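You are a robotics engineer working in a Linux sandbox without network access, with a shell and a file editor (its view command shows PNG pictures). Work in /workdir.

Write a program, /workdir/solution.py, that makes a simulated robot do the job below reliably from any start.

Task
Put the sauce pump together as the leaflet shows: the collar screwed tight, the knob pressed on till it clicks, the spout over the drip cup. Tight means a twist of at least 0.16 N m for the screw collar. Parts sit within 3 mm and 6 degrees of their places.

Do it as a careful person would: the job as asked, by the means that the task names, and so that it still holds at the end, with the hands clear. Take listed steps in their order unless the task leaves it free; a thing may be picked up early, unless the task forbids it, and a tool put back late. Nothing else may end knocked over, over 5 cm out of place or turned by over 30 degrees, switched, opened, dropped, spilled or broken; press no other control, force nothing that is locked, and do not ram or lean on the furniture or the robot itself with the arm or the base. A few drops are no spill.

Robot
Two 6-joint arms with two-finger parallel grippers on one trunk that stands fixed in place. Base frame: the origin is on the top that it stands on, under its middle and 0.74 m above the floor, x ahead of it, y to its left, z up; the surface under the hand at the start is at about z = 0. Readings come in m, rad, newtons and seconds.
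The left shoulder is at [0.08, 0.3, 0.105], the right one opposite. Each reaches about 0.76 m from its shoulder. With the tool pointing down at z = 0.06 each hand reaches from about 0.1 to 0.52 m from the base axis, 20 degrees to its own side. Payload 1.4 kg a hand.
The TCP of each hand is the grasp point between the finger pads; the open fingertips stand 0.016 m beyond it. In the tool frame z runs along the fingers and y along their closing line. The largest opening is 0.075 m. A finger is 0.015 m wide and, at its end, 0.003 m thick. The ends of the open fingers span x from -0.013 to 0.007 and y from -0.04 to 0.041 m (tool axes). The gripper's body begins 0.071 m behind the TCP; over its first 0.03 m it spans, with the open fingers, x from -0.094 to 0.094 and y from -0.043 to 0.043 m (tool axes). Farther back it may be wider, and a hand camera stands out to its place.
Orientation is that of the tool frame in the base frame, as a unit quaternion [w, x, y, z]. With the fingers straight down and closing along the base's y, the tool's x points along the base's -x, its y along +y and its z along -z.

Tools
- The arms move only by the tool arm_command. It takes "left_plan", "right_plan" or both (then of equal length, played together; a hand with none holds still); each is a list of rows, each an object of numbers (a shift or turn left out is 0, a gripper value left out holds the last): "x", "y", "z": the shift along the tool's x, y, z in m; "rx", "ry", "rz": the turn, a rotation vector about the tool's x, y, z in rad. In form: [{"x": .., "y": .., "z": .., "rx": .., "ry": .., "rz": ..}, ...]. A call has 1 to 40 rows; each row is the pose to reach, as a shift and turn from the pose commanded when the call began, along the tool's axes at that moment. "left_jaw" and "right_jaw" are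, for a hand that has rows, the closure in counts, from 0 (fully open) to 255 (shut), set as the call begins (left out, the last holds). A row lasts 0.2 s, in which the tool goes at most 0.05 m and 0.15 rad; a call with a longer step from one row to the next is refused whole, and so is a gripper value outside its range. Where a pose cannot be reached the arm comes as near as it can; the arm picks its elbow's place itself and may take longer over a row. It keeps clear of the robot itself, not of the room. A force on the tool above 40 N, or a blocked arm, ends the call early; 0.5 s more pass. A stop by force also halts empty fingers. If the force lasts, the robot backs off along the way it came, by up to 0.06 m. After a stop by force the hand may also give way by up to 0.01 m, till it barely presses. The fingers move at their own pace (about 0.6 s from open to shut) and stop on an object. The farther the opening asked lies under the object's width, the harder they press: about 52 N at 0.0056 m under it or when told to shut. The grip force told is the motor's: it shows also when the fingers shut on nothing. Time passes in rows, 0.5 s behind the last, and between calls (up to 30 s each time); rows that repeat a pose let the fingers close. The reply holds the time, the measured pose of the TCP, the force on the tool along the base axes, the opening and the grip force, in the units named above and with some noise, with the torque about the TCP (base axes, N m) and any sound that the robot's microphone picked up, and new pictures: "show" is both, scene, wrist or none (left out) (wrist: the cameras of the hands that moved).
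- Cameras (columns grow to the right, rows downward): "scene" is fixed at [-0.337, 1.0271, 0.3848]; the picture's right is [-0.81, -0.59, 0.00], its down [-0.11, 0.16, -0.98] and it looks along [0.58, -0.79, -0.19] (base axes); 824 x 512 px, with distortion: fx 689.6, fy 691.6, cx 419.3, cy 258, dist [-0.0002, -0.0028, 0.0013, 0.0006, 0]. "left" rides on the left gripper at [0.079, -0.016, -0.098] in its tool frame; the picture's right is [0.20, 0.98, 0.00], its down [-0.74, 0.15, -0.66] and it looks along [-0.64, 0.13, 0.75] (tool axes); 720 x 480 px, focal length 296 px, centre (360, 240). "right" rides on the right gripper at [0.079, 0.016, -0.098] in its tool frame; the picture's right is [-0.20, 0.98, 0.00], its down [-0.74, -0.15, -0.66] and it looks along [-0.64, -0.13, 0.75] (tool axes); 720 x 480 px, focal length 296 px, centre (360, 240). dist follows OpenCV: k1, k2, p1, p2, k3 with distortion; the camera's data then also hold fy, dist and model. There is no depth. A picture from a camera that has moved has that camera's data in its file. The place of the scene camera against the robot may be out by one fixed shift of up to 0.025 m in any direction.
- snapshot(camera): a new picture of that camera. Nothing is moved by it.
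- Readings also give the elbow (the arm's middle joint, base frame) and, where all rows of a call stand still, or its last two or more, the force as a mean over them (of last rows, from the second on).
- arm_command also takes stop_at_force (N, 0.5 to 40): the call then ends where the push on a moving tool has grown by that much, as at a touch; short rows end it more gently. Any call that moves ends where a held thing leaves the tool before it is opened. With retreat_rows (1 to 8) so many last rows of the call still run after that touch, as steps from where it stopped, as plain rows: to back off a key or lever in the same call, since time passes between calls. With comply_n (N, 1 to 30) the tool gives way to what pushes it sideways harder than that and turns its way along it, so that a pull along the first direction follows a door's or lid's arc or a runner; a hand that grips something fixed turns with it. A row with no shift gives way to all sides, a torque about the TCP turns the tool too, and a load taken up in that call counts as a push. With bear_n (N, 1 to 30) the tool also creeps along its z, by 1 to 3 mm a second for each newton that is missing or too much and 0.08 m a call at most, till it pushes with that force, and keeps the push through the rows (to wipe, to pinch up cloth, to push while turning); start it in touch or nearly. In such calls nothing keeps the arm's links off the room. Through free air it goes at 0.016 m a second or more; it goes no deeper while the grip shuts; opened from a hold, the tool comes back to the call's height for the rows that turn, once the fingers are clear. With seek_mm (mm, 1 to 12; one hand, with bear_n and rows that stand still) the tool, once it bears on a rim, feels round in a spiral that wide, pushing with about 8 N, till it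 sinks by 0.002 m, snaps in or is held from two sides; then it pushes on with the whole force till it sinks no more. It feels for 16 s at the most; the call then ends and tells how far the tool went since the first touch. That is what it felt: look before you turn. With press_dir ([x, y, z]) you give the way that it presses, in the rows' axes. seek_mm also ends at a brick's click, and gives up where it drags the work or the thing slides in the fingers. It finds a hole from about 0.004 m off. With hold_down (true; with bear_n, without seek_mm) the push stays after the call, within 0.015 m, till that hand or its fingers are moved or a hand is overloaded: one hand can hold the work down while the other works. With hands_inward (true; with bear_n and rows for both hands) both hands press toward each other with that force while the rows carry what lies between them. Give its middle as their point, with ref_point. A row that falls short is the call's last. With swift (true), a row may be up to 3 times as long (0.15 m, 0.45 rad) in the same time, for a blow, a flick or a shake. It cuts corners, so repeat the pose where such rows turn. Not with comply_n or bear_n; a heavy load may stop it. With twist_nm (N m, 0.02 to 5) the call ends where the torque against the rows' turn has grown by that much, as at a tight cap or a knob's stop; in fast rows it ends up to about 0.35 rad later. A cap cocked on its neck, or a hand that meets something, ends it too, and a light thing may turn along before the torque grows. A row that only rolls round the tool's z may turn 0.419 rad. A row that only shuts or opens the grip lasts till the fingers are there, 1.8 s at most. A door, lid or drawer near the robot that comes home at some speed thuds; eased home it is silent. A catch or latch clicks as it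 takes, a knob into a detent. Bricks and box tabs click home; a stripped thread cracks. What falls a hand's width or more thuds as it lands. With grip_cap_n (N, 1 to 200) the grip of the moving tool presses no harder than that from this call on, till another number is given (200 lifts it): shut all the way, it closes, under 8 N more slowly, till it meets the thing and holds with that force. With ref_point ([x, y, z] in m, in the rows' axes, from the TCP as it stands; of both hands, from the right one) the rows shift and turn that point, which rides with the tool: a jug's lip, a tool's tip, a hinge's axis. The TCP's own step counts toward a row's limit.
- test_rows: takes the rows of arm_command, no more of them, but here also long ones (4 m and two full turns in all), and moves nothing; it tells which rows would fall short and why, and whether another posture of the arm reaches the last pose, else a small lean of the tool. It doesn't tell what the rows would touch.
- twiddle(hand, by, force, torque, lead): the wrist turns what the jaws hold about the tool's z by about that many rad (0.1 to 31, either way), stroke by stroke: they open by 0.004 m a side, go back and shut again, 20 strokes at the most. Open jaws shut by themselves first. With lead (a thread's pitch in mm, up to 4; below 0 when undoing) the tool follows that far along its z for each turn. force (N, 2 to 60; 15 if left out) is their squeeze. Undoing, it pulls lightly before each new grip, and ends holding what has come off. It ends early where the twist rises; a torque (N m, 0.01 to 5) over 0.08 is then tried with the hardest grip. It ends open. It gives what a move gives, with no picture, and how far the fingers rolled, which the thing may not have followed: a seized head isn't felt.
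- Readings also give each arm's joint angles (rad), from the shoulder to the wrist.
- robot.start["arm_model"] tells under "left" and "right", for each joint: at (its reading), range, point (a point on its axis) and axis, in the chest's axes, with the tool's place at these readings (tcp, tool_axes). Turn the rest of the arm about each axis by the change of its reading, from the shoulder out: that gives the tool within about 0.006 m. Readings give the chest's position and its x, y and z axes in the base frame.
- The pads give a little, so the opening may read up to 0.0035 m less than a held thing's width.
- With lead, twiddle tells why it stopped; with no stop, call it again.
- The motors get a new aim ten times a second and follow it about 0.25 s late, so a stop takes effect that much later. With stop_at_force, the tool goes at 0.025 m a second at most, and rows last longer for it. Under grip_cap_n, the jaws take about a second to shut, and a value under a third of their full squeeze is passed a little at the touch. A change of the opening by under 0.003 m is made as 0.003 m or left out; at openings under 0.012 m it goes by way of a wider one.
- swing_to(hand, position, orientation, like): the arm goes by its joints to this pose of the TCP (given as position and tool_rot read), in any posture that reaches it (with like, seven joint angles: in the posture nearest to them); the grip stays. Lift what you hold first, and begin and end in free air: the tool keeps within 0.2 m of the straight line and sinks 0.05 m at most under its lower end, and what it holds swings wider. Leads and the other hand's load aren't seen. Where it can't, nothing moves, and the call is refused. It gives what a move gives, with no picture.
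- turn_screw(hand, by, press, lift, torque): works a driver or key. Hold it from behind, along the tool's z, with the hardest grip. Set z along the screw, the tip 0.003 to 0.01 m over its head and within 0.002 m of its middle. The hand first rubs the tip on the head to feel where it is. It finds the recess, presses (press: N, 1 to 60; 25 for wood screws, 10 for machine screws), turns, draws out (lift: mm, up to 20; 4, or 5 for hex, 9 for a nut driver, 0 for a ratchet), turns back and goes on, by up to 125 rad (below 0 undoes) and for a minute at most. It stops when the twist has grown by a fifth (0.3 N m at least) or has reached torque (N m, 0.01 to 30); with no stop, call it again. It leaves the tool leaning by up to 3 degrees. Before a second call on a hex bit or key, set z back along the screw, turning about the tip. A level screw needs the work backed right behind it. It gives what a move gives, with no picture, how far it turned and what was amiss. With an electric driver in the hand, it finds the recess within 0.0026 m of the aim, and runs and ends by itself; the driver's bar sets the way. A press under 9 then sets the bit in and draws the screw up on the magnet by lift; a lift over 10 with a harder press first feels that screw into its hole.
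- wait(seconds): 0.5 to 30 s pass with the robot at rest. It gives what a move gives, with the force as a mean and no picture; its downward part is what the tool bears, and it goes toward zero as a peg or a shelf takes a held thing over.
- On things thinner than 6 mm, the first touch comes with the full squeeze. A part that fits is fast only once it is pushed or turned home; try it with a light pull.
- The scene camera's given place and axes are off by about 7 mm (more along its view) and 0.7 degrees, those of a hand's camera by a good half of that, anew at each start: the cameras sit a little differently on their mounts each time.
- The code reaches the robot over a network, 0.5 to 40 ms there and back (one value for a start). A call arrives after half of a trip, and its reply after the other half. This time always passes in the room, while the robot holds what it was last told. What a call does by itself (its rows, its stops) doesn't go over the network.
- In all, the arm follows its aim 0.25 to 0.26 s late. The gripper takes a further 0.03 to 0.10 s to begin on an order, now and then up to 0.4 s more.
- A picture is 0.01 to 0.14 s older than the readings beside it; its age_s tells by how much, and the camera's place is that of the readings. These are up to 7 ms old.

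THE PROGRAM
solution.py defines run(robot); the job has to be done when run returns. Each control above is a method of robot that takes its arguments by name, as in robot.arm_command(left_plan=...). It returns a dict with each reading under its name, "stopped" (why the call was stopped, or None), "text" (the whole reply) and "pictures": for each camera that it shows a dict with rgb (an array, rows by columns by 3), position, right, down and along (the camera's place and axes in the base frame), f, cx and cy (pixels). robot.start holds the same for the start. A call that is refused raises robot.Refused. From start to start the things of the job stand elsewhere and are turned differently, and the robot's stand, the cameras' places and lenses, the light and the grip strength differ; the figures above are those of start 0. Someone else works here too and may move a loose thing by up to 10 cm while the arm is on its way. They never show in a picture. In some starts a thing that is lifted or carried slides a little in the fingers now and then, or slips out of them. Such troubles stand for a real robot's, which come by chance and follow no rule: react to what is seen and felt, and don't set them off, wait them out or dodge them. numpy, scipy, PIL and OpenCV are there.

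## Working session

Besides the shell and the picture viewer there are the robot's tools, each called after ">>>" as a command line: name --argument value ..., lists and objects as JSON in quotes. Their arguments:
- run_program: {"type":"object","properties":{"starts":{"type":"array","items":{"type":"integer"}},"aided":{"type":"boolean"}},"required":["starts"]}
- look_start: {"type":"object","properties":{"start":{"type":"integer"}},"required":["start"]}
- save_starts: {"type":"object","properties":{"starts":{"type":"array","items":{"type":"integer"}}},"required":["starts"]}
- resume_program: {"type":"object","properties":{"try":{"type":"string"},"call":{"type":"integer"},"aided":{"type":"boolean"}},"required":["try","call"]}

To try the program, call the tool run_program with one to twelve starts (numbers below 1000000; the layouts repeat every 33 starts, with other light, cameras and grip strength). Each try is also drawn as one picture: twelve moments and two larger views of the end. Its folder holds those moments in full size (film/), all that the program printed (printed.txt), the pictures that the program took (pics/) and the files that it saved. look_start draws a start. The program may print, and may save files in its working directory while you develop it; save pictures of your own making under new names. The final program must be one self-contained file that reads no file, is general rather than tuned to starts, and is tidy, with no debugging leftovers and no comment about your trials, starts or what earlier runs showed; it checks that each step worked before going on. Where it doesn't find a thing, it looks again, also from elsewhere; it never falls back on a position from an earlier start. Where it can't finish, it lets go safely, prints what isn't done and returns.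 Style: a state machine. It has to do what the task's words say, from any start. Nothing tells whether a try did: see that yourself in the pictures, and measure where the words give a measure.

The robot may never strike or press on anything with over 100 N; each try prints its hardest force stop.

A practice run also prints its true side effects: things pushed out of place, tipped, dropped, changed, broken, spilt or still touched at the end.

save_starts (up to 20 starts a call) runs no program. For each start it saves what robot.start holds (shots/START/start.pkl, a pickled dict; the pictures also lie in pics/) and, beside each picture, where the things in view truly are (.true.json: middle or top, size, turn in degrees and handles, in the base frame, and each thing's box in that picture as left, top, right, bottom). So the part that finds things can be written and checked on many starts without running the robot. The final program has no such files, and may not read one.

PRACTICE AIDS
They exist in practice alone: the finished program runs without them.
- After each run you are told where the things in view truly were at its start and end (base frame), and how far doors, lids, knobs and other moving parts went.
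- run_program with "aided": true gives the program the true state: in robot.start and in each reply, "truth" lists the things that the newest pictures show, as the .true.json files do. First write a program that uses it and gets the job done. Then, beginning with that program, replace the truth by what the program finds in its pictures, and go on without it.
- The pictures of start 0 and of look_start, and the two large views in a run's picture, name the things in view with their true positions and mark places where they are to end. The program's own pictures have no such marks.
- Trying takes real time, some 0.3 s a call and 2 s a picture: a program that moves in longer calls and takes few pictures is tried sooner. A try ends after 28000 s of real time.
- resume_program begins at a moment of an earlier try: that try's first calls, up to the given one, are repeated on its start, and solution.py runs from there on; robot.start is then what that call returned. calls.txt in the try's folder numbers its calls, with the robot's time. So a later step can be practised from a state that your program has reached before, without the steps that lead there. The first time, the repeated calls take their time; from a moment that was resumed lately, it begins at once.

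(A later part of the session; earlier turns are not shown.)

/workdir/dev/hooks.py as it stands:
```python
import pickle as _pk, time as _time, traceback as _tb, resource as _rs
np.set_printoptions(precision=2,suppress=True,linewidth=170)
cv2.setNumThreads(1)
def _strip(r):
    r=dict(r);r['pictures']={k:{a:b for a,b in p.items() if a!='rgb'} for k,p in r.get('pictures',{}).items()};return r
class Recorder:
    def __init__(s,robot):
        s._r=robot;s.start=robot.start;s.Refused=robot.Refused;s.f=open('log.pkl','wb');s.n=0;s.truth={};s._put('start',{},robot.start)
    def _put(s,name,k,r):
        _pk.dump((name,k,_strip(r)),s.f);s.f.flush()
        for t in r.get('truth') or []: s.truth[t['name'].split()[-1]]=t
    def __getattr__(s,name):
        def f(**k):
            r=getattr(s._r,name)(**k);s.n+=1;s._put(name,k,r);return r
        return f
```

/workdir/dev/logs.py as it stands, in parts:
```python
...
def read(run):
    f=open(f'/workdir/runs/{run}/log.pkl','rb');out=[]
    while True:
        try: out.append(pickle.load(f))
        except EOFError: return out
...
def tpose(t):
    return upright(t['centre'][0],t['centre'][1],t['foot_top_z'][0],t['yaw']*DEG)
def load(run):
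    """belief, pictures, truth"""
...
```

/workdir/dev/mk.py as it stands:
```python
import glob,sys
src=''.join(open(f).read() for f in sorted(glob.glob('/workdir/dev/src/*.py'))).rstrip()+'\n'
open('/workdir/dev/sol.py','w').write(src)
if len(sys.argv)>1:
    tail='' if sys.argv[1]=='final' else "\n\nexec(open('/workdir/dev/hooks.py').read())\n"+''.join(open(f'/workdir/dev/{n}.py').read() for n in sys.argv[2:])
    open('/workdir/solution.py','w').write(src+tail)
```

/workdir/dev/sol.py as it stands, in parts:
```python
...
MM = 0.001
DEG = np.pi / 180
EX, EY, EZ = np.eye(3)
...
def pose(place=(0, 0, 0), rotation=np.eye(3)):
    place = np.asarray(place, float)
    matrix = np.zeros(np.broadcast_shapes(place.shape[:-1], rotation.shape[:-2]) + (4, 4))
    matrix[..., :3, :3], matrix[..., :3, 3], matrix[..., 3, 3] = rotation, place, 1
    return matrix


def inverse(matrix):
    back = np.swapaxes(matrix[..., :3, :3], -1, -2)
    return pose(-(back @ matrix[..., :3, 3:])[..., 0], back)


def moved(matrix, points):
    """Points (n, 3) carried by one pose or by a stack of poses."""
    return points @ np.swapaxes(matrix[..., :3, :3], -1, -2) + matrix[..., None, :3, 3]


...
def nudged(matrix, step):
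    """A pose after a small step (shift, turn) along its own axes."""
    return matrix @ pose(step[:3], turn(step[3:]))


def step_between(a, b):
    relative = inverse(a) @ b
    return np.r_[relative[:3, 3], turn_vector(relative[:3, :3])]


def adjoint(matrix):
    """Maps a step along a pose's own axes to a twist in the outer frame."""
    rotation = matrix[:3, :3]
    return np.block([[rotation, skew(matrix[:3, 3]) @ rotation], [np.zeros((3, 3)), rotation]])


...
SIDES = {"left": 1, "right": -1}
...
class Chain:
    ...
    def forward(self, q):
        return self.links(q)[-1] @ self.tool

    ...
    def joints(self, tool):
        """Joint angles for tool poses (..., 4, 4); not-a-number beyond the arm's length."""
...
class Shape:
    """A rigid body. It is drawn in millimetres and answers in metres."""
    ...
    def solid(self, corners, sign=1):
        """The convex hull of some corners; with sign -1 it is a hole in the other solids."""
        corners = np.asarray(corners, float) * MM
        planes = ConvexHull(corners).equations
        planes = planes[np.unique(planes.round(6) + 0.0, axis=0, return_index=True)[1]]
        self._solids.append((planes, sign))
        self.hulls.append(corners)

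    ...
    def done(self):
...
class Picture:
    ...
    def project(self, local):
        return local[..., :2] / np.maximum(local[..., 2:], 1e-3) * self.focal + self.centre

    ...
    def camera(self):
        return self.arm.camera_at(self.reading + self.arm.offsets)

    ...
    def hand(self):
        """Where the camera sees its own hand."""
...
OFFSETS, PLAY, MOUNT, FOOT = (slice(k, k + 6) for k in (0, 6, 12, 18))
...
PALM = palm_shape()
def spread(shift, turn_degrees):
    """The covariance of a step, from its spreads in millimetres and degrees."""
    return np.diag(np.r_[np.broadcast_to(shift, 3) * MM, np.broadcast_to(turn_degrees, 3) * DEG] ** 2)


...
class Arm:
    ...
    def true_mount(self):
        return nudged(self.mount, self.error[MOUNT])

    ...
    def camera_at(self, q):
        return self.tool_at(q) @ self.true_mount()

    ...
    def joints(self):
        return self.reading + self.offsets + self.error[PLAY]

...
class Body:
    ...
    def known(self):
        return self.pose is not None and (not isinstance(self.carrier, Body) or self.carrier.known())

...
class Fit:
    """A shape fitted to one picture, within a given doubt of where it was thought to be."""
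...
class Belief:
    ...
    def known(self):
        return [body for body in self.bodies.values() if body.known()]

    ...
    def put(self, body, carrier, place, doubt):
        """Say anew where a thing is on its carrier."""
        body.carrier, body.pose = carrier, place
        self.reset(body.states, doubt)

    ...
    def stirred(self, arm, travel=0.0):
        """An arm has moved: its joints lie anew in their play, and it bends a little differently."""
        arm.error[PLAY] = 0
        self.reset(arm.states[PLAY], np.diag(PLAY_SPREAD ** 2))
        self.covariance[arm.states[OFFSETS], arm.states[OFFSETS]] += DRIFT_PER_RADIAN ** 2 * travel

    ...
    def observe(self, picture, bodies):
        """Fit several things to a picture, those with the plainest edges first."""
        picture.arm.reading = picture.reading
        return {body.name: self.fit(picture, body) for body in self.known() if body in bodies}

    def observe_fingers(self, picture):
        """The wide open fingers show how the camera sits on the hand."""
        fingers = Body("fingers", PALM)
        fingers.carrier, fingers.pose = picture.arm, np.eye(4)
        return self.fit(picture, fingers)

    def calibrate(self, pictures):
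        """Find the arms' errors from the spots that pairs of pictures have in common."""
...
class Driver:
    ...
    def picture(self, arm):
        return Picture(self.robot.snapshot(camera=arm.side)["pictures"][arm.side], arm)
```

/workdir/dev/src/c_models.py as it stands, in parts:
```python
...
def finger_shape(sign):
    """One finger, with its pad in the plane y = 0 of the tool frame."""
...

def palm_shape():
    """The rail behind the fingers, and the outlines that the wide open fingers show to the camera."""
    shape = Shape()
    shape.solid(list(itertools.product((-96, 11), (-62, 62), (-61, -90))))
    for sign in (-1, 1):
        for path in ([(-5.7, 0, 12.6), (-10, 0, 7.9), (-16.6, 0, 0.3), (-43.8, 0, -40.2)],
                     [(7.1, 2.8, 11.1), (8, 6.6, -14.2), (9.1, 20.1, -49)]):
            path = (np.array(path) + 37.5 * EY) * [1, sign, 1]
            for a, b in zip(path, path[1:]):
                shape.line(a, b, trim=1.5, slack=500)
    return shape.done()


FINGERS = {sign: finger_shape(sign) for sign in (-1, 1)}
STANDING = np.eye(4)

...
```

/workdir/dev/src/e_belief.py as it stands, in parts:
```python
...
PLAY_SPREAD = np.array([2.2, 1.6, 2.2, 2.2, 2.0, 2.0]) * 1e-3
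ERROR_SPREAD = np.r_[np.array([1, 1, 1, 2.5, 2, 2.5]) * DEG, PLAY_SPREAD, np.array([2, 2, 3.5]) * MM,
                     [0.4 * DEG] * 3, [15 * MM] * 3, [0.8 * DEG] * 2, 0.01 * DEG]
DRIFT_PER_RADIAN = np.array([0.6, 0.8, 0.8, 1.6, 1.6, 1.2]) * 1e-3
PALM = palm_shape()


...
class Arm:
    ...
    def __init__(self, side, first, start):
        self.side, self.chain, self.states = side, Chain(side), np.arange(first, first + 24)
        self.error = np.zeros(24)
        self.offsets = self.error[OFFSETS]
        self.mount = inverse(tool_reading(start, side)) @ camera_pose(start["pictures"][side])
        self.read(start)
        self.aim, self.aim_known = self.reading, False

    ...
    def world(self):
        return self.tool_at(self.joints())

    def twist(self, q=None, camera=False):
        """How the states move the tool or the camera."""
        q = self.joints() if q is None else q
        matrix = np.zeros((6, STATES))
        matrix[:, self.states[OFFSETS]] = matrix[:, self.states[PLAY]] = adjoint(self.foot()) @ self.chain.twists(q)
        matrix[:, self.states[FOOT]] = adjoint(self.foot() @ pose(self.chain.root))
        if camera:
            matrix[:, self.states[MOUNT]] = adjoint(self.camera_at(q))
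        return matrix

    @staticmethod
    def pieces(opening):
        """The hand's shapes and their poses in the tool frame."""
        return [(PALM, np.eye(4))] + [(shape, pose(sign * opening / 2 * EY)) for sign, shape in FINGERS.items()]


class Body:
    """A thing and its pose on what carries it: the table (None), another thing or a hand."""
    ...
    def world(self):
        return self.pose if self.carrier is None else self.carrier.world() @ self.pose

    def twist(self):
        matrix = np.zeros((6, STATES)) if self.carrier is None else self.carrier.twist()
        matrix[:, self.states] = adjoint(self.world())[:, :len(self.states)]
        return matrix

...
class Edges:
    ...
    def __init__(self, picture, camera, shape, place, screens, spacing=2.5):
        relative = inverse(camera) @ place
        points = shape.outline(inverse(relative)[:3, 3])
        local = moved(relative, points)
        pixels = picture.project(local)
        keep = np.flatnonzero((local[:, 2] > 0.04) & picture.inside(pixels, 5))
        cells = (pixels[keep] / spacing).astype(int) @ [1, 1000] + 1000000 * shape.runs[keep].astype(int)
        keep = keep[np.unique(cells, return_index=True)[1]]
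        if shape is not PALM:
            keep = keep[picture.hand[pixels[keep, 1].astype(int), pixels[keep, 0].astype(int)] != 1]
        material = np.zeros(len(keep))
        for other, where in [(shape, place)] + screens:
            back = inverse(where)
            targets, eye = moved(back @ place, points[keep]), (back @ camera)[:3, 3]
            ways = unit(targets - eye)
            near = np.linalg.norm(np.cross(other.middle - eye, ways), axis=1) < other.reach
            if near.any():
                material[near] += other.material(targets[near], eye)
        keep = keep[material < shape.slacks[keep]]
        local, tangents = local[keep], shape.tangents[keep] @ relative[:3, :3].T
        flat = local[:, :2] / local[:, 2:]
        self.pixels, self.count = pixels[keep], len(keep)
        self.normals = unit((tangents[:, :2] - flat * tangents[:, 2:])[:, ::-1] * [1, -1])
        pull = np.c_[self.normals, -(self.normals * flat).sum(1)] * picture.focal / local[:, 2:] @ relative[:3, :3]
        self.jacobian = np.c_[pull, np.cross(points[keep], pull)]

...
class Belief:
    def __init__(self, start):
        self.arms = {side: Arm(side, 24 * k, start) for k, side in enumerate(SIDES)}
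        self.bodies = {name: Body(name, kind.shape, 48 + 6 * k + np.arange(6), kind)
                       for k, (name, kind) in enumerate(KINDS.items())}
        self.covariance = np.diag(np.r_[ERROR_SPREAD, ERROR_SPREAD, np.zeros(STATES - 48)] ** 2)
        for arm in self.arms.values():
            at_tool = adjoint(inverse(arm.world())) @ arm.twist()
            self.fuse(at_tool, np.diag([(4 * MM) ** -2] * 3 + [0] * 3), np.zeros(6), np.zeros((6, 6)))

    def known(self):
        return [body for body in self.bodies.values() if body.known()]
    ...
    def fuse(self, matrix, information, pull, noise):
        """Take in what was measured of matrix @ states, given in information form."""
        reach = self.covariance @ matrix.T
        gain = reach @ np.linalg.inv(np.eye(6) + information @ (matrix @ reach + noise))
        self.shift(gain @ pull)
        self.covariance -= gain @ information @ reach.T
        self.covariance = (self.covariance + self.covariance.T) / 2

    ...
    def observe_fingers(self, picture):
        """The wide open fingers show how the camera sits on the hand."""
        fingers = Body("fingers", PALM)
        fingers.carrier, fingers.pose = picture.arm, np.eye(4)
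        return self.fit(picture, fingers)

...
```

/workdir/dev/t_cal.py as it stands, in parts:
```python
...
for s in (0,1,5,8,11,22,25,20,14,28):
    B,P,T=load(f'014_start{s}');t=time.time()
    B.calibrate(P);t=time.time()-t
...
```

```bash
cd /workdir/dev; cat >> logs.py <<'EOF'
def truth_pose(name,T):
    t=T[name];c=np.array(t['centre']);yaw=t['yaw']*DEG;z=t['foot_top_z'][0]
    if name=='spout':
        if t['tilt']<10:
            p=tpose(t)@pose([0,.0295,0]);p[2,3]=z+.002 if z>.003 else z;return p
    if name=='spring' and t['tilt']>45:
        return None
    return tpose(t)
EOF
cat > t_fit.py <<'EOF'
from logs import *
for s in [int(a) for a in sys.argv[1:]]:
    B,P,T=load(f'014_start{s}');B.calibrate(P)
    for n,b in B.bodies.items():
        p=truth_pose(n,T)
        if p is not None: B.put(b,None,p,spread([4,4,.3],[.2,.2,3] if n not in('spout','spring') else [1.5,1.5,3]))
    Q={n:[] for n in B.bodies};t=time.time()
    for rnd in range(1):
      for p in P:
        B.stirred(p.arm,.3);p.arm.reading=p.reading
        f=B.observe_fingers(p) if rnd==0 and p in (P[0],P[14]) else None
        if f: print('fingers',f.count,f.quality,f.step*1e3)
        for n,f in B.observe(p,B.known()).items():
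            if f.count>=12: Q[n].append(f.quality)
    print(s,'%.1fs'%(time.time()-t))
    for n,b in B.bodies.items():
        if b.known():
            d=step_between(truth_pose(n,T),b.pose);w=b.pose[:3,3]-truth_pose(n,T)[:3,3]
            print('  %-8s'%n,w*1e3,d[3:]/DEG,' '.join('%d'%(100*q) for q in Q[n]))
    for a in B.arms.values():
        print('  ',a.side[0],a.error[OFFSETS]/DEG,'mount',a.error[MOUNT]*1e3,'foot',a.error[FOOT]*1e3)
EOF
OMP_NUM_THREADS=1 python t_fit.py 1 8 20
```

```text
fingers 159.0 0.6939988053738527 [-0.81 -0.95  3.43  2.22 -0.97 12.99]
fingers 162.0 0.5472515703438317 [  1.23  -1.03  -0.03  -0.93  -1.66 -11.46]
1 4.0s
  holder   [ 1.61 -2.92 -0.2 ] [-0.37 -0.15  0.21] 48 50 49 56 46 42 48 37 37 39 36 41 45 43 40 38 44
  lid      [ 0.74  1.56 -1.03] [ 0.01 -0.16  0.46] 57 64 68 68 63 55 51 55 55 56 50
  knob     [-1.64 -2.15 -0.04] [-0.01  0.07 -0.  ] 44 43 24
  ring     [ 0.49 -2.75 -0.24] [-0.03 -0.01  0.  ] 51 51 46 47 59 56 33 45 46 62
  ball     [ 2.11 -0.6  -0.43] [-0. -0.  0.] 54 64 67 60 72 58 59 56 41 38 44 55 48 62 34 36
  cup      [-1.15  0.7   0.41] [ 0.03  0.16 -0.42] 33 36 33 40 35 33
  collar   [ 1.74  1.37 -0.96] [ 0.19 -0.07 -0.  ] 73 65 70 67 62 69 70 63 61 50 49 40 54 49 50
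  leaflet  [4.04 2.14 0.95] [0.74 0.17 0.24] 50 34 42 43 37 61 41 38 67 53 33 34 33 35 33 36 58 42 39 33 37 31
  base     [ 1.16 -1.24 -0.31] [ 0.14 -0.05 -0.05] 40 42 34 44 42 47 45 40 44 37 35 36 40 37 34 33 41
  jar      [0.67 3.2  0.82] [ 0.09 -0.09 -0.45] 64 60 56 60 62 51 49 57 53 59 48 51 46 50
  spout    [-0.05 -3.15  0.24] [0.8  0.27 0.1 ] 38 42 30 42 37 17 42 43 41 17 30 41 28
  barrel   [-0.16  1.66  0.36] [-0.27 -0.19 -0.86] 45 44 51 39 45 32 32 40 43
  plunger  [-1.69 -3.01  0.54] [-0.04 -0.23  0.  ] 63 72 67 62 48 52 53 63
  spring   [-0.87  3.59 -0.13] [-0.08 -0.35  0.09] 16 9 0 13 14 -3 0
   l [ 0.69  0.54  0.73 -1.13  1.8   3.45] mount [-0.2   0.96 -7.01  0.81  3.12 -9.69] foot [ -2.56   3.71   5.94  -1.38 -11.66  -0.  ]
   r [-0.67  0.84 -0.26 -0.86 -1.84 -2.59] mount [ 5.34  1.88 -3.97  4.05  0.8   4.66] foot [ -6.43  -2.89   3.9   -2.74 -11.53  -0.  ]
fingers 163.0 0.6301664440715388 [-0.35  0.17  2.8   3.27 -2.74 13.25]
fingers 161.0 0.7928189412443742 [-1.44  1.37 -0.38 -2.13 -2.   -6.3 ]
8 3.6s
  holder   [ 0.77 -0.98 -0.36] [-0.14 -0.03 -0.44] 39 50 54 50 45 43 43 45 41 47 44 42 46 47 50 45 48 50
  lid      [ 0.42  1.53 -1.39] [-0.22  0.13 -0.19] 69 70 64 64 63 62 72 65 61 60 60 67 46 60
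  knob     [-0.4  -2.03 -0.32] [ 0.01 -0.03  0.  ] 49 25 27 33 41 41 42 36 38 15
  ring     [ 1.61 -2.22 -0.45] [0.   0.03 0.  ] 29 16 14 25 67 63 58 53 55 50 56 62 68
  ball     [ 0.27 -2.37 -0.2 ] [ 0.  0. -0.] 56 62 57 50 46 63 53
  cup      [ 0.23 -1.59  0.51] [ 0.06 -0.11 -0.12] 37 20 -9 22 34 44
  collar   [-1.2  -0.73  0.33] [-0.01  0.03  0.  ] 61 56 60 62 54 71
  leaflet  [3.47 0.63 0.66] [ 0.68 -0.19  0.14] 56 38 35 48 39 61 33 37 65 50 42 42 39 40 33 42 55 35 42 58 61 37
  base     [-1.08  0.44  0.44] [0.04 0.18 0.16] 53 41 39 43 42 49 51 45 45 54 40 42 40 37 28 42
  jar      [-0.63  3.87  0.05] [ 0.24  0.19 -0.03] 52 53 50 52 50 59 61 35 43 56 48 49 59 52 62 58
  spout    [ 0.56 -1.11  0.7 ] [ 1.35 -0.72 -0.15] 50 42 34 36 48 43 40 44 39 38 40 37
  barrel   [-0.07  1.95  0.14] [-0.03 -0.05 -0.16] 47 47 40 41 45 40 43 41 46 43 51 49
  plunger  [-0.21 -2.11  0.17] [-0.06 -0.04  0.  ] 57 61 46 64 64 64 53 57 65 64
  spring   [-0.77 -0.58 -0.25] [0.43 1.23 0.65] 15 14 14 8 9 9 13 15 10
   l [ 0.37  0.95  0.95  0.83  0.74 -0.11] mount [-2.13  0.93 -5.46 -2.45  0.12 -9.73] foot [  5.3    2.54   3.93  -0.94 -24.07  -0.  ]
   r [ 0.83  0.33  0.46 -2.59  3.53 -1.98] mount [-1.97  0.25 -1.25  2.7  -0.92  3.82] foot [-11.36   3.66   6.65   3.01  -3.15   0.  ]
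fingers 163.0 0.7561159088906347 [ 0.05 -0.16  4.77  2.37  1.9  10.13]
fingers 161.0 0.7478690496788446 [ -2.65   0.27  -1.31  -2.34  -3.03 -10.9 ]
20 4.2s
  holder   [ 1.25 -0.87 -0.27] [-0.26 -0.08 -0.03] 52 52 51 51 51 48 51 44 44 40 40 40 46 48 50 44 46 51 46
  lid      [-1.07  2.44 -0.65] [-0.1   0.05  0.36] 72 78 75 87 73 70 70 67 62 57 65
  knob     [ 0.76 -2.83 -0.62] [ 0.02 -0.06  0.  ] 55 37 54 40 39 46 51 35 35 34
  ring     [ 0.91 -2.03 -0.24] [ 0.02 -0.03  0.  ] 71 50 60 56 56 48 47 49 60 64
  ball     [-0.35 -2.    0.03] [ 0.  0. -0.] 80 89 83 88 64 56 52 51
  cup      [-0.91  2.64  0.26] [ 0.1  -0.23 -0.26] 52 20 30 37 43 52 45
  collar   [-0.88 -1.21  0.3 ] [ 0.23  0.15 -0.  ] 45 43 71 49 69 63 53 56 62 64
  leaflet  [4.13 1.09 0.32] [ 0.58  0.01 -0.05] 49 39 39 47 33 56 32 53 35 47 39 38 41 38 38 53 38 45 57 51 39
  base     [ 0.3   0.28 -0.26] [0.04 0.03 0.17] 44 44 42 46 45 42 55 49 47 47 49 48 50 43 41 40 34 43
  jar      [ 0.75  2.95 -0.35] [-0.07  0.01  0.28] 63 50 51 45 37 38 40 45 60 68 58 68 52 51 47
  spout    [ 0.8  -0.42  0.66] [ 1.16  0.33 -0.49] 40 36 41 58 43 39 45 -4 39 48 45 33 44
  barrel   [1.   2.51 0.08] [-0.02  0.05  0.37] 45 43 50 59 43 44 43 40 36 35 33 38 42 42
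  plunger  [-1.24  0.97  0.7 ] [-0.14 -0.03 -0.  ] 53 54 68 70 62 66 76
  spring   [-1.33 -1.82  0.1 ] [ 0.23  0.56 -0.27] 12 14 11 18 9 4 10 2
   l [ 0.2   0.84  1.21 -0.82 -0.36  0.15] mount [-2.59  3.58 -3.93  0.73  0.78 -6.07] foot [ -1.     4.82   6.62   0.78 -18.02  -0.  ]
   r [-0.29  0.91 -0.53  0.49 -1.08  0.29] mount [ 1.67 -3.11 -6.67  1.47 -4.36  4.39] foot [ -1.31  -2.71   0.07  -2.19 -16.93  -0.  ]
```

```bash
cd /workdir/dev; cat > t_fit2.py <<'EOF'
from logs import *
out={}
for s in [int(a) for a in sys.argv[2:]]:
    B,P,T=load(f'014_start{s}');C0=B.covariance.copy();B.calibrate(P)
    for n,b in B.bodies.items():
        p=truth_pose(n,T)
        if p is not None and n not in('spring',): B.put(b,None,p,spread([.3,.3,.2],[.1,.1,.3]) if n not in('spout','leaflet') else spread([3,3,2],[2,2,2]))
    cams=[]
    for p in P:
        B.stirred(p.arm,.15);p.arm.reading=p.reading
        B.observe(p,B.known())
    for p in P[::-1]:
        B.stirred(p.arm,.15);p.arm.reading=p.reading
        B.observe(p,B.known());cams.append(p.arm.camera_at(p.arm.joints()))
    out[s]=dict(cams=cams[::-1],err={k:a.error.copy() for k,a in B.arms.items()},poses={n:b.pose for n,b in B.bodies.items()})
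    for a,p in zip(B.arms.values(),(P[0],P[14])):
        a.reading=p.reading
        f=Fit(p,a.true_mount(),PALM,np.eye(4),[],spread(4,1))
        print(s,a.side[0],a.error[OFFSETS]/DEG,'mount',a.error[MOUNT]*1e3,'foot',a.error[FOOT][:5]*1e3,'fing',f.step*1e3)
pickle.dump(out,open(f'fit2_{sys.argv[1]}.pkl','wb'))
EOF
export OMP_NUM_THREADS=1; python t_fit2.py a 0 1 5 8 11 > /tmp/a.txt & python t_fit2.py b 22 25 20 14 28 > /tmp/b.txt; wait; cat /tmp/a.txt /tmp/b.txt | sort -k2,2 -s
```

```text
0 l [0.78 0.03 0.77 2.29 2.51 0.02] mount [ 1.85  0.3   2.69 -0.78 -1.81 -4.86] foot [ 10.44  -0.87   0.69  -2.91 -11.99] fing [ 0.01  0.14  0.76  9.04 -1.84 19.96]
1 l [ 0.34  0.07  0.83 -0.83  1.53  3.68] mount [-0.13 -0.08 -4.88  1.77 -1.87 -3.04] foot [ -2.4    2.22   4.7    1.77 -16.5 ] fing [ 0.87 -0.12  1.8   8.65  0.57 30.  ]
5 l [ 0.09  0.95  0.08  1.69 -0.25 -4.72] mount [ 0.35 -0.45 -3.98  1.66 -5.98 -2.4 ] foot [  5.64  -0.76  -1.22  -5.11 -15.58] fing [ 0.18  1.14 -2.09  2.89 -1.08 30.72]
8 l [0.35 0.69 1.6  0.43 0.69 0.41] mount [-1.16  1.88 -6.2  -1.14 -5.87 -2.87] foot [  6.26   1.84   3.24  -0.47 -26.95] fing [ 1.59  0.58 -1.64 10.67 -2.55 32.78]
11 l [-0.33  0.38  0.59 -4.01 -0.91  3.88] mount [-0.72 -0.12  3.12 -0.31 -2.15 -2.73] foot [-16.06   5.86   5.26   5.26 -10.18] fing [ 1.45  1.51 -3.42 15.2  -3.03 38.98]
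22 l [ 0.24  0.57  0.43 -1.52  1.05 -0.86] mount [ 4.71 -2.16 -3.33  8.05  9.94  0.33] foot [ -5.79   0.3    4.65   3.79 -18.  ] fing [ 2.02  0.35  0.63 10.71 -3.16 17.76]
25 l [-0.36  0.03  1.35  0.58 -0.42 -0.03] mount [ 1.23  1.72 -3.1   1.77 -1.71 -3.77] foot [  5.28  -0.01   0.89   2.55 -15.61] fing [-0.49  0.39 -4.02 11.69 -4.78 28.94]
20 l [-0.3   0.79  0.36  0.16 -0.71  0.23] mount [-2.7   3.28 -1.32  2.97 -7.07  0.64] foot [ -0.78   2.62   1.93   1.59 -24.6 ] fing [-0.59 -0.47  1.98  9.71  3.77 31.19]
14 l [-0.2   0.42  1.07 -1.93 -0.8  -0.87] mount [-1.03  3.84  2.87  9.08  4.38  4.55] foot [ -6.7    1.45   2.59   2.01 -18.46] fing [-0.39 -1.31 -0.52  9.45  3.48 30.44]
28 l [ 0.33  1.02  1.14  3.14 -0.3  -2.08] mount [ 3.76 -0.98  3.17 -9.99 -3.84 -8.95] foot [ 16.04   3.03  -0.71   5.9  -22.41] fing [ 0.75  1.1  -3.05  6.29 -3.63 17.16]
0 r [-0.48  0.97  0.03 -1.99 -2.14 -1.55] mount [-2.79  1.47 10.77  1.66  2.46  6.95] foot [ -9.05  -2.05  -1.53  -3.84 -22.45] fing [  0.05  -0.74  -3.51 -10.53  -1.51 -21.99]
1 r [-0.5  -0.13  0.95 -1.14 -1.82 -1.78] mount [ 4.49  0.19 -1.24  6.11  8.13 -3.53] foot [ -4.72  -1.61   6.05  -4.03 -17.04] fing [  0.57  -0.53   2.8  -12.15  -1.96 -35.18]
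5 r [ 0.29  1.64 -0.62  0.62  1.21  3.85] mount [ -1.04   1.57 -11.76  -3.31  -0.41   1.89] foot [  0.37  -1.28  -3.81   0.59 -22.06] fing [  1.16  -1.17  -5.14  -7.49  -6.47 -28.71]
8 r [ 0.83  0.01  0.85 -2.55  3.57 -1.78] mount [-1.92  0.54 -1.27  2.89  1.73  3.59] foot [-9.98  4.71  4.72  3.54 -7.12] fing [ -0.23   0.1   -0.2   -8.11   0.21 -11.86]
11 r [ 0.4  -0.13  0.81  2.64  1.06  0.29] mount [ 2.67 -1.34  0.97  1.66 -0.12 -6.3 ] foot [ 12.23   2.35  -0.22  -3.42 -14.26] fing [ -0.46  -0.53   0.74  -5.58   4.34 -31.78]
22 r [0.15 0.49 0.   4.06 0.6  2.42] mount [-3.11 -2.41  1.5   1.92 -4.43  2.29] foot [ 14.3   -1.11  -1.9   -1.49 -21.86] fing [ -0.52  -0.23   3.07  -2.93   2.07 -18.  ]
25 r [ 0.1   0.57  0.34 -3.01  0.71  0.36] mount [ 0.93  0.56  1.94  2.54  0.91 -1.07] foot [-12.46   0.17   2.35   0.53 -13.24] fing [  1.35  -0.64  -1.59  -8.32   4.41 -26.03]
20 r [-0.27  0.88 -0.04  0.25 -0.99  0.77] mount [ 0.92 -2.71 -6.5   1.84  2.55  0.45] foot [ -0.59  -2.04  -0.31  -1.23 -20.76] fing [ -0.34  -0.17  -0.32  -6.39  -3.85 -21.8 ]
14 r [ 0.13  0.21  1.52  0.61  1.41 -3.44] mount [-0.48  1.28  5.16 -1.33  4.71  0.98] foot [  5.54   2.95   1.14  -2.08 -22.61] fing [  0.38  -0.73   0.22 -11.43   0.54 -24.86]
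28 r [ 0.37 -0.2   1.15 -0.22  1.46  0.02] mount [-3.84  1.21 -2.39 -0.85  0.05  8.59] foot [ 1.6   1.4   2.36  0.47 -6.21] fing [ -0.12   0.35  -2.48  -5.42  -2.64 -18.7 ]
```

```bash
cd /workdir/dev; python - <<'EOF'
from logs import *
import re
L=[];E=[]
for line in open('/tmp/a.txt').readlines()+open('/tmp/b.txt').readlines():
    v=[np.array(x.split(),float) for x in re.findall(r'\[(.*?)\]',line)];f=v[3]
    if line.split()[1]=='r': f=f*[1,-1,1,-1,1,-1]
    L.append(f);E.append(np.r_[v[0],v[1],v[2]])
L=np.array(L);print(L.mean(0),L.std(0));E=np.array(E);print(E.mean(0),E.std(0))
T=nudged(np.eye(4),L.mean(0)*1e-3)
for sign in (-1,1):
  for path in ([(-5.7, 0, 12.6), (-10, 0, 7.9), (-16.6, 0, 0.3), (-43.8, 0, -40.2)],[(7.1, 2.8, 11.1), (8, 6.6, -14.2), (9.1, 20.1, -49)]):
    p=(np.array(path)+37.5*EY)*[1,sign,1];print([tuple(map(float,q)) for q in (moved(T,p*MM)/MM).round(1)])
EOF
```

```text
[ 0.36  0.38 -0.8   8.63 -0.86 25.84] [0.79 0.64 2.29 3.03 3.09 6.95]
[  0.1    0.46   0.66  -0.04   0.37  -0.06   0.1    0.38  -0.69   1.31  -0.02  -0.46   0.46   0.96   1.54   0.17 -17.39] [0.38 0.47 0.57 2.08 1.4  2.22 2.43 1.71 4.82 3.94 4.43 4.27 8.8  2.19 2.64 3.09 5.58]
[(-4.4, -37.4, 11.5), (-8.7, -37.4, 6.8), (-15.3, -37.5, -0.8), (-42.4, -37.9, -41.4)]
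[(8.5, -39.8, 10.0), (9.5, -43.4, -15.4), (11.0, -56.5, -50.3)]
[(-6.3, 37.6, 12.1), (-10.6, 37.5, 7.4), (-17.2, 37.4, -0.2), (-44.4, 37.1, -40.7)]
[(6.4, 40.8, 10.7), (7.2, 44.8, -14.6), (8.0, 58.6, -49.3)]
```

```bash
cd /workdir/dev; python - <<'EOF'
import re
p='src/c_models.py';s=open(p).read()
a=s.index('def palm_shape');b=s.index('STANDING =')
s=s[:a]+'''def palm_shape(sign):
    """The rail behind the fingers, and the outlines that the wide open fingers show to the camera."""
    shape = Shape()
    shape.solid(list(itertools.product((-96, 11), (-62, 62), (-61, -90))))
    for path in ([(-4.4, -37.4, 11.5), (-8.7, -37.4, 6.8), (-15.3, -37.5, -0.8), (-42.4, -37.9, -41.4)],
                 [(8.5, -39.8, 10), (9.5, -43.4, -15.4), (11, -56.5, -50.3)],
                 [(-6.3, 37.6, 12.1), (-10.6, 37.5, 7.4), (-17.2, 37.4, -0.2), (-44.4, 37.1, -40.7)],
                 [(6.4, 40.8, 10.7), (7.2, 44.8, -14.6), (8, 58.6, -49.3)]):
        path = np.array(path) * [1, sign, 1]
        for a, b in zip(path, path[1:]):
            shape.line(a, b, trim=1.5, slack=500)
    return shape.done()


FINGERS = {sign: finger_shape(sign) for sign in (-1, 1)}
'''+s[b:]
open(p,'w').write(s)
p='src/e_belief.py';s=open(p).read()
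s=s.replace('''ERROR_SPREAD = np.r_[np.array([1, 1, 1, 2.5, 2, 2.5]) * DEG, PLAY_SPREAD, np.array([2, 2, 3.5]) * MM,
                     [0.4 * DEG] * 3, [15 * MM] * 3, [0.8 * DEG] * 2, 0.01 * DEG]
''','''ERROR_SPREAD = np.r_[np.array([0.6, 0.6, 0.7, 2.5, 2, 2.5]) * DEG, PLAY_SPREAD, np.array([2.4, 2, 4.5]) * MM,
                     [0.33 * DEG] * 3, np.array([15, 5, 4]) * MM, np.array([0.25, 0.4, 0.01]) * DEG]
SAG = np.r_[np.array([0, 0.45, 0.65]) * DEG, np.zeros(17), 1.5 * MM, 0, -DEG, 0]
''').replace("PALM = palm_shape()\n","")
s=s.replace("self.error = np.zeros(24)\n","self.error, self.palm = SAG.copy(), palm_shape(SIDES[side])\n")
s=s.replace('''    @staticmethod
    def pieces(opening):''','''    def pieces(self, opening):''').replace("return [(PALM, np.eye(4))] +","return [(self.palm, np.eye(4))] +")
s=s.replace("if shape is not PALM:","if shape is not picture.arm.palm:").replace('Body("fingers", PALM)','Body("fingers", picture.arm.palm)')
s=s.replace('''        for arm in self.arms.values():
            at_tool = adjoint(inverse(arm.world())) @ arm.twist()
            self.fuse(at_tool, np.diag([(4 * MM) ** -2] * 3 + [0] * 3), np.zeros(6), np.zeros((6, 6)))
''','''        for arm in self.arms.values():
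            at_tool, as_read = adjoint(inverse(arm.world())) @ arm.twist(), np.diag([(4 * MM) ** -2] * 3 + [0] * 3)
            miss = step_between(arm.world(), arm.chain.forward(arm.reading))
            self.fuse(at_tool, as_read, as_read @ miss, np.zeros((6, 6)))
''')
open(p,'w').write(s)
EOF
python mk.py; cat > t_col.py <<'EOF'
from logs import *
F={**pickle.load(open('fit2_a.pkl','rb')),**pickle.load(open('fit2_b.pkl','rb'))}
V={}
for s in F:
    B,P,T=load(f'014_start{s}')
    if s==0:
        B,_,_=load('014_start0')
        for a in B.arms.values(): a.read(read('014_start0')[0][2]);print(a.error*1e3,(a.world()-a.chain.forward(a.reading))[:3,3]*1e3)
    for p,c in zip(P,F[s]['cams']):
        im=np.log(cv2.blur(p.rgb,(3,3)).astype(np.float32)+6);free=p.hand[::6,::6]==0
        f=np.dstack([im@[.3,.5,.2],im[...,0]-im[...,1],im[...,1]-im[...,2]])
        v=f[::6,::6][free];v=v[v[:,0]>np.percentile(v[:,0],40)];tone=np.median(v,0);f-=tone
        V.setdefault('all',[]).extend(f[::24,::24][p.hand[::24,::24]==0]);V.setdefault('tone',[]).append(tone)
        for n,b in B.bodies.items():
            if F[s]['poses'][n] is None: continue
            l=moved(inverse(c)@F[s]['poses'][n],b.kind.core);px=p.project(l)
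            for (x,y),z in zip(px.astype(int),l[:,2]):
                if .05<z<.6 and 0<=x<720 and 0<=y<480 and p.hand[y,x]==0: V.setdefault(n,[]).append(f[y,x])
for n,v in V.items(): print('%-8s'%n,*[np.percentile(np.array(v)[:,k],[5,20,50,80,95]) for k in range(3)])
EOF
OMP_NUM_THREADS=1 python t_col.py
```

```text
[  0.01   9.31  12.43  -6.36   0.06  -0.01   0.     0.03   0.04  -0.02   0.    -0.     0.     0.     0.     0.     0.     0.     1.28  -0.01   0.83   0.   -16.76  -0.  ] [-0.12  0.    0.65]
[  0.01   9.33  12.45  -6.26   0.05  -0.     0.     0.03   0.04  -0.02   0.    -0.     0.     0.     0.     0.     0.     0.     1.24   0.01   0.83  -0.   -16.76   0.  ] [-0.11 -0.    0.65]
all      [-1.3  -0.37 -0.09  0.04  0.16] [-0.03 -0.01  0.01  0.03  0.11] [-0.11 -0.04  0.01  0.08  0.18]
tone     [4.78 4.86 4.96 5.09 5.21] [0.07 0.08 0.1  0.13 0.15] [0.16 0.19 0.23 0.27 0.31]
lid      [-1.73 -1.6  -1.5  -1.4  -1.26] [-0.05 -0.03 -0.01  0.01  0.03] [-0.13 -0.1  -0.06 -0.02  0.  ]
leaflet  [-0.76 -0.54  0.07  0.17  0.24] [-0.03 -0.02 -0.01 -0.    0.01] [-0.12 -0.09 -0.05 -0.02  0.01]
holder   [-0.94 -0.5  -0.37 -0.28 -0.23] [-0.29 -0.27 -0.26 -0.24 -0.23] [-0.25 -0.23 -0.18 -0.15 -0.13]
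ball     [-1.53 -1.23 -1.05 -0.84 -0.68] [0.83 0.9  1.01 1.15 1.32] [-0.07 -0.03  0.03  0.12  0.19]
base     [-0.62 -0.52 -0.4  -0.24 -0.11] [-0.03 -0.01  0.    0.02  0.03] [-0.12 -0.08 -0.04  0.01  0.05]
ring     [-1.19 -0.75 -0.46 -0.29 -0.15] [-0.01  0.17  0.2   0.24  0.31] [-0.03  1.25  1.43  1.61  1.82]
spout    [-0.9  -0.68 -0.42 -0.29 -0.21] [-0.04 -0.02  0.    0.02  0.03] [-0.14 -0.07 -0.02  0.03  0.06]
barrel   [-0.83 -0.65 -0.51 -0.39 -0.28] [-0.03  0.01  0.02  0.04  0.05] [-0.12  0.03  0.08  0.11  0.14]
plunger  [-0.55 -0.36 -0.16 -0.05  0.04] [-0.04 -0.03 -0.02 -0.01  0.02] [-0.11 -0.09 -0.05 -0.02  0.02]
knob     [-1.38 -1.27 -1.16 -1.05 -0.78] [1.02 1.21 1.36 1.42 1.49] [-0.    0.1   0.19  0.26  0.3 ]
collar   [-1.97 -1.67 -1.55 -1.43 -1.03] [-0.06 -0.04 -0.01  0.01  0.04] [-0.15 -0.11 -0.07 -0.02  0.03]
cup      [-2.54 -2.21 -1.78 -1.47 -1.03] [-0.09 -0.06 -0.03 -0.    0.03] [-0.22 -0.17 -0.13 -0.07 -0.  ]
jar      [-1.36 -0.66 -0.21  0.09  0.21] [-0.04 -0.02 -0.    0.02  0.04] [-0.1  -0.05 -0.    0.06  0.11]
```

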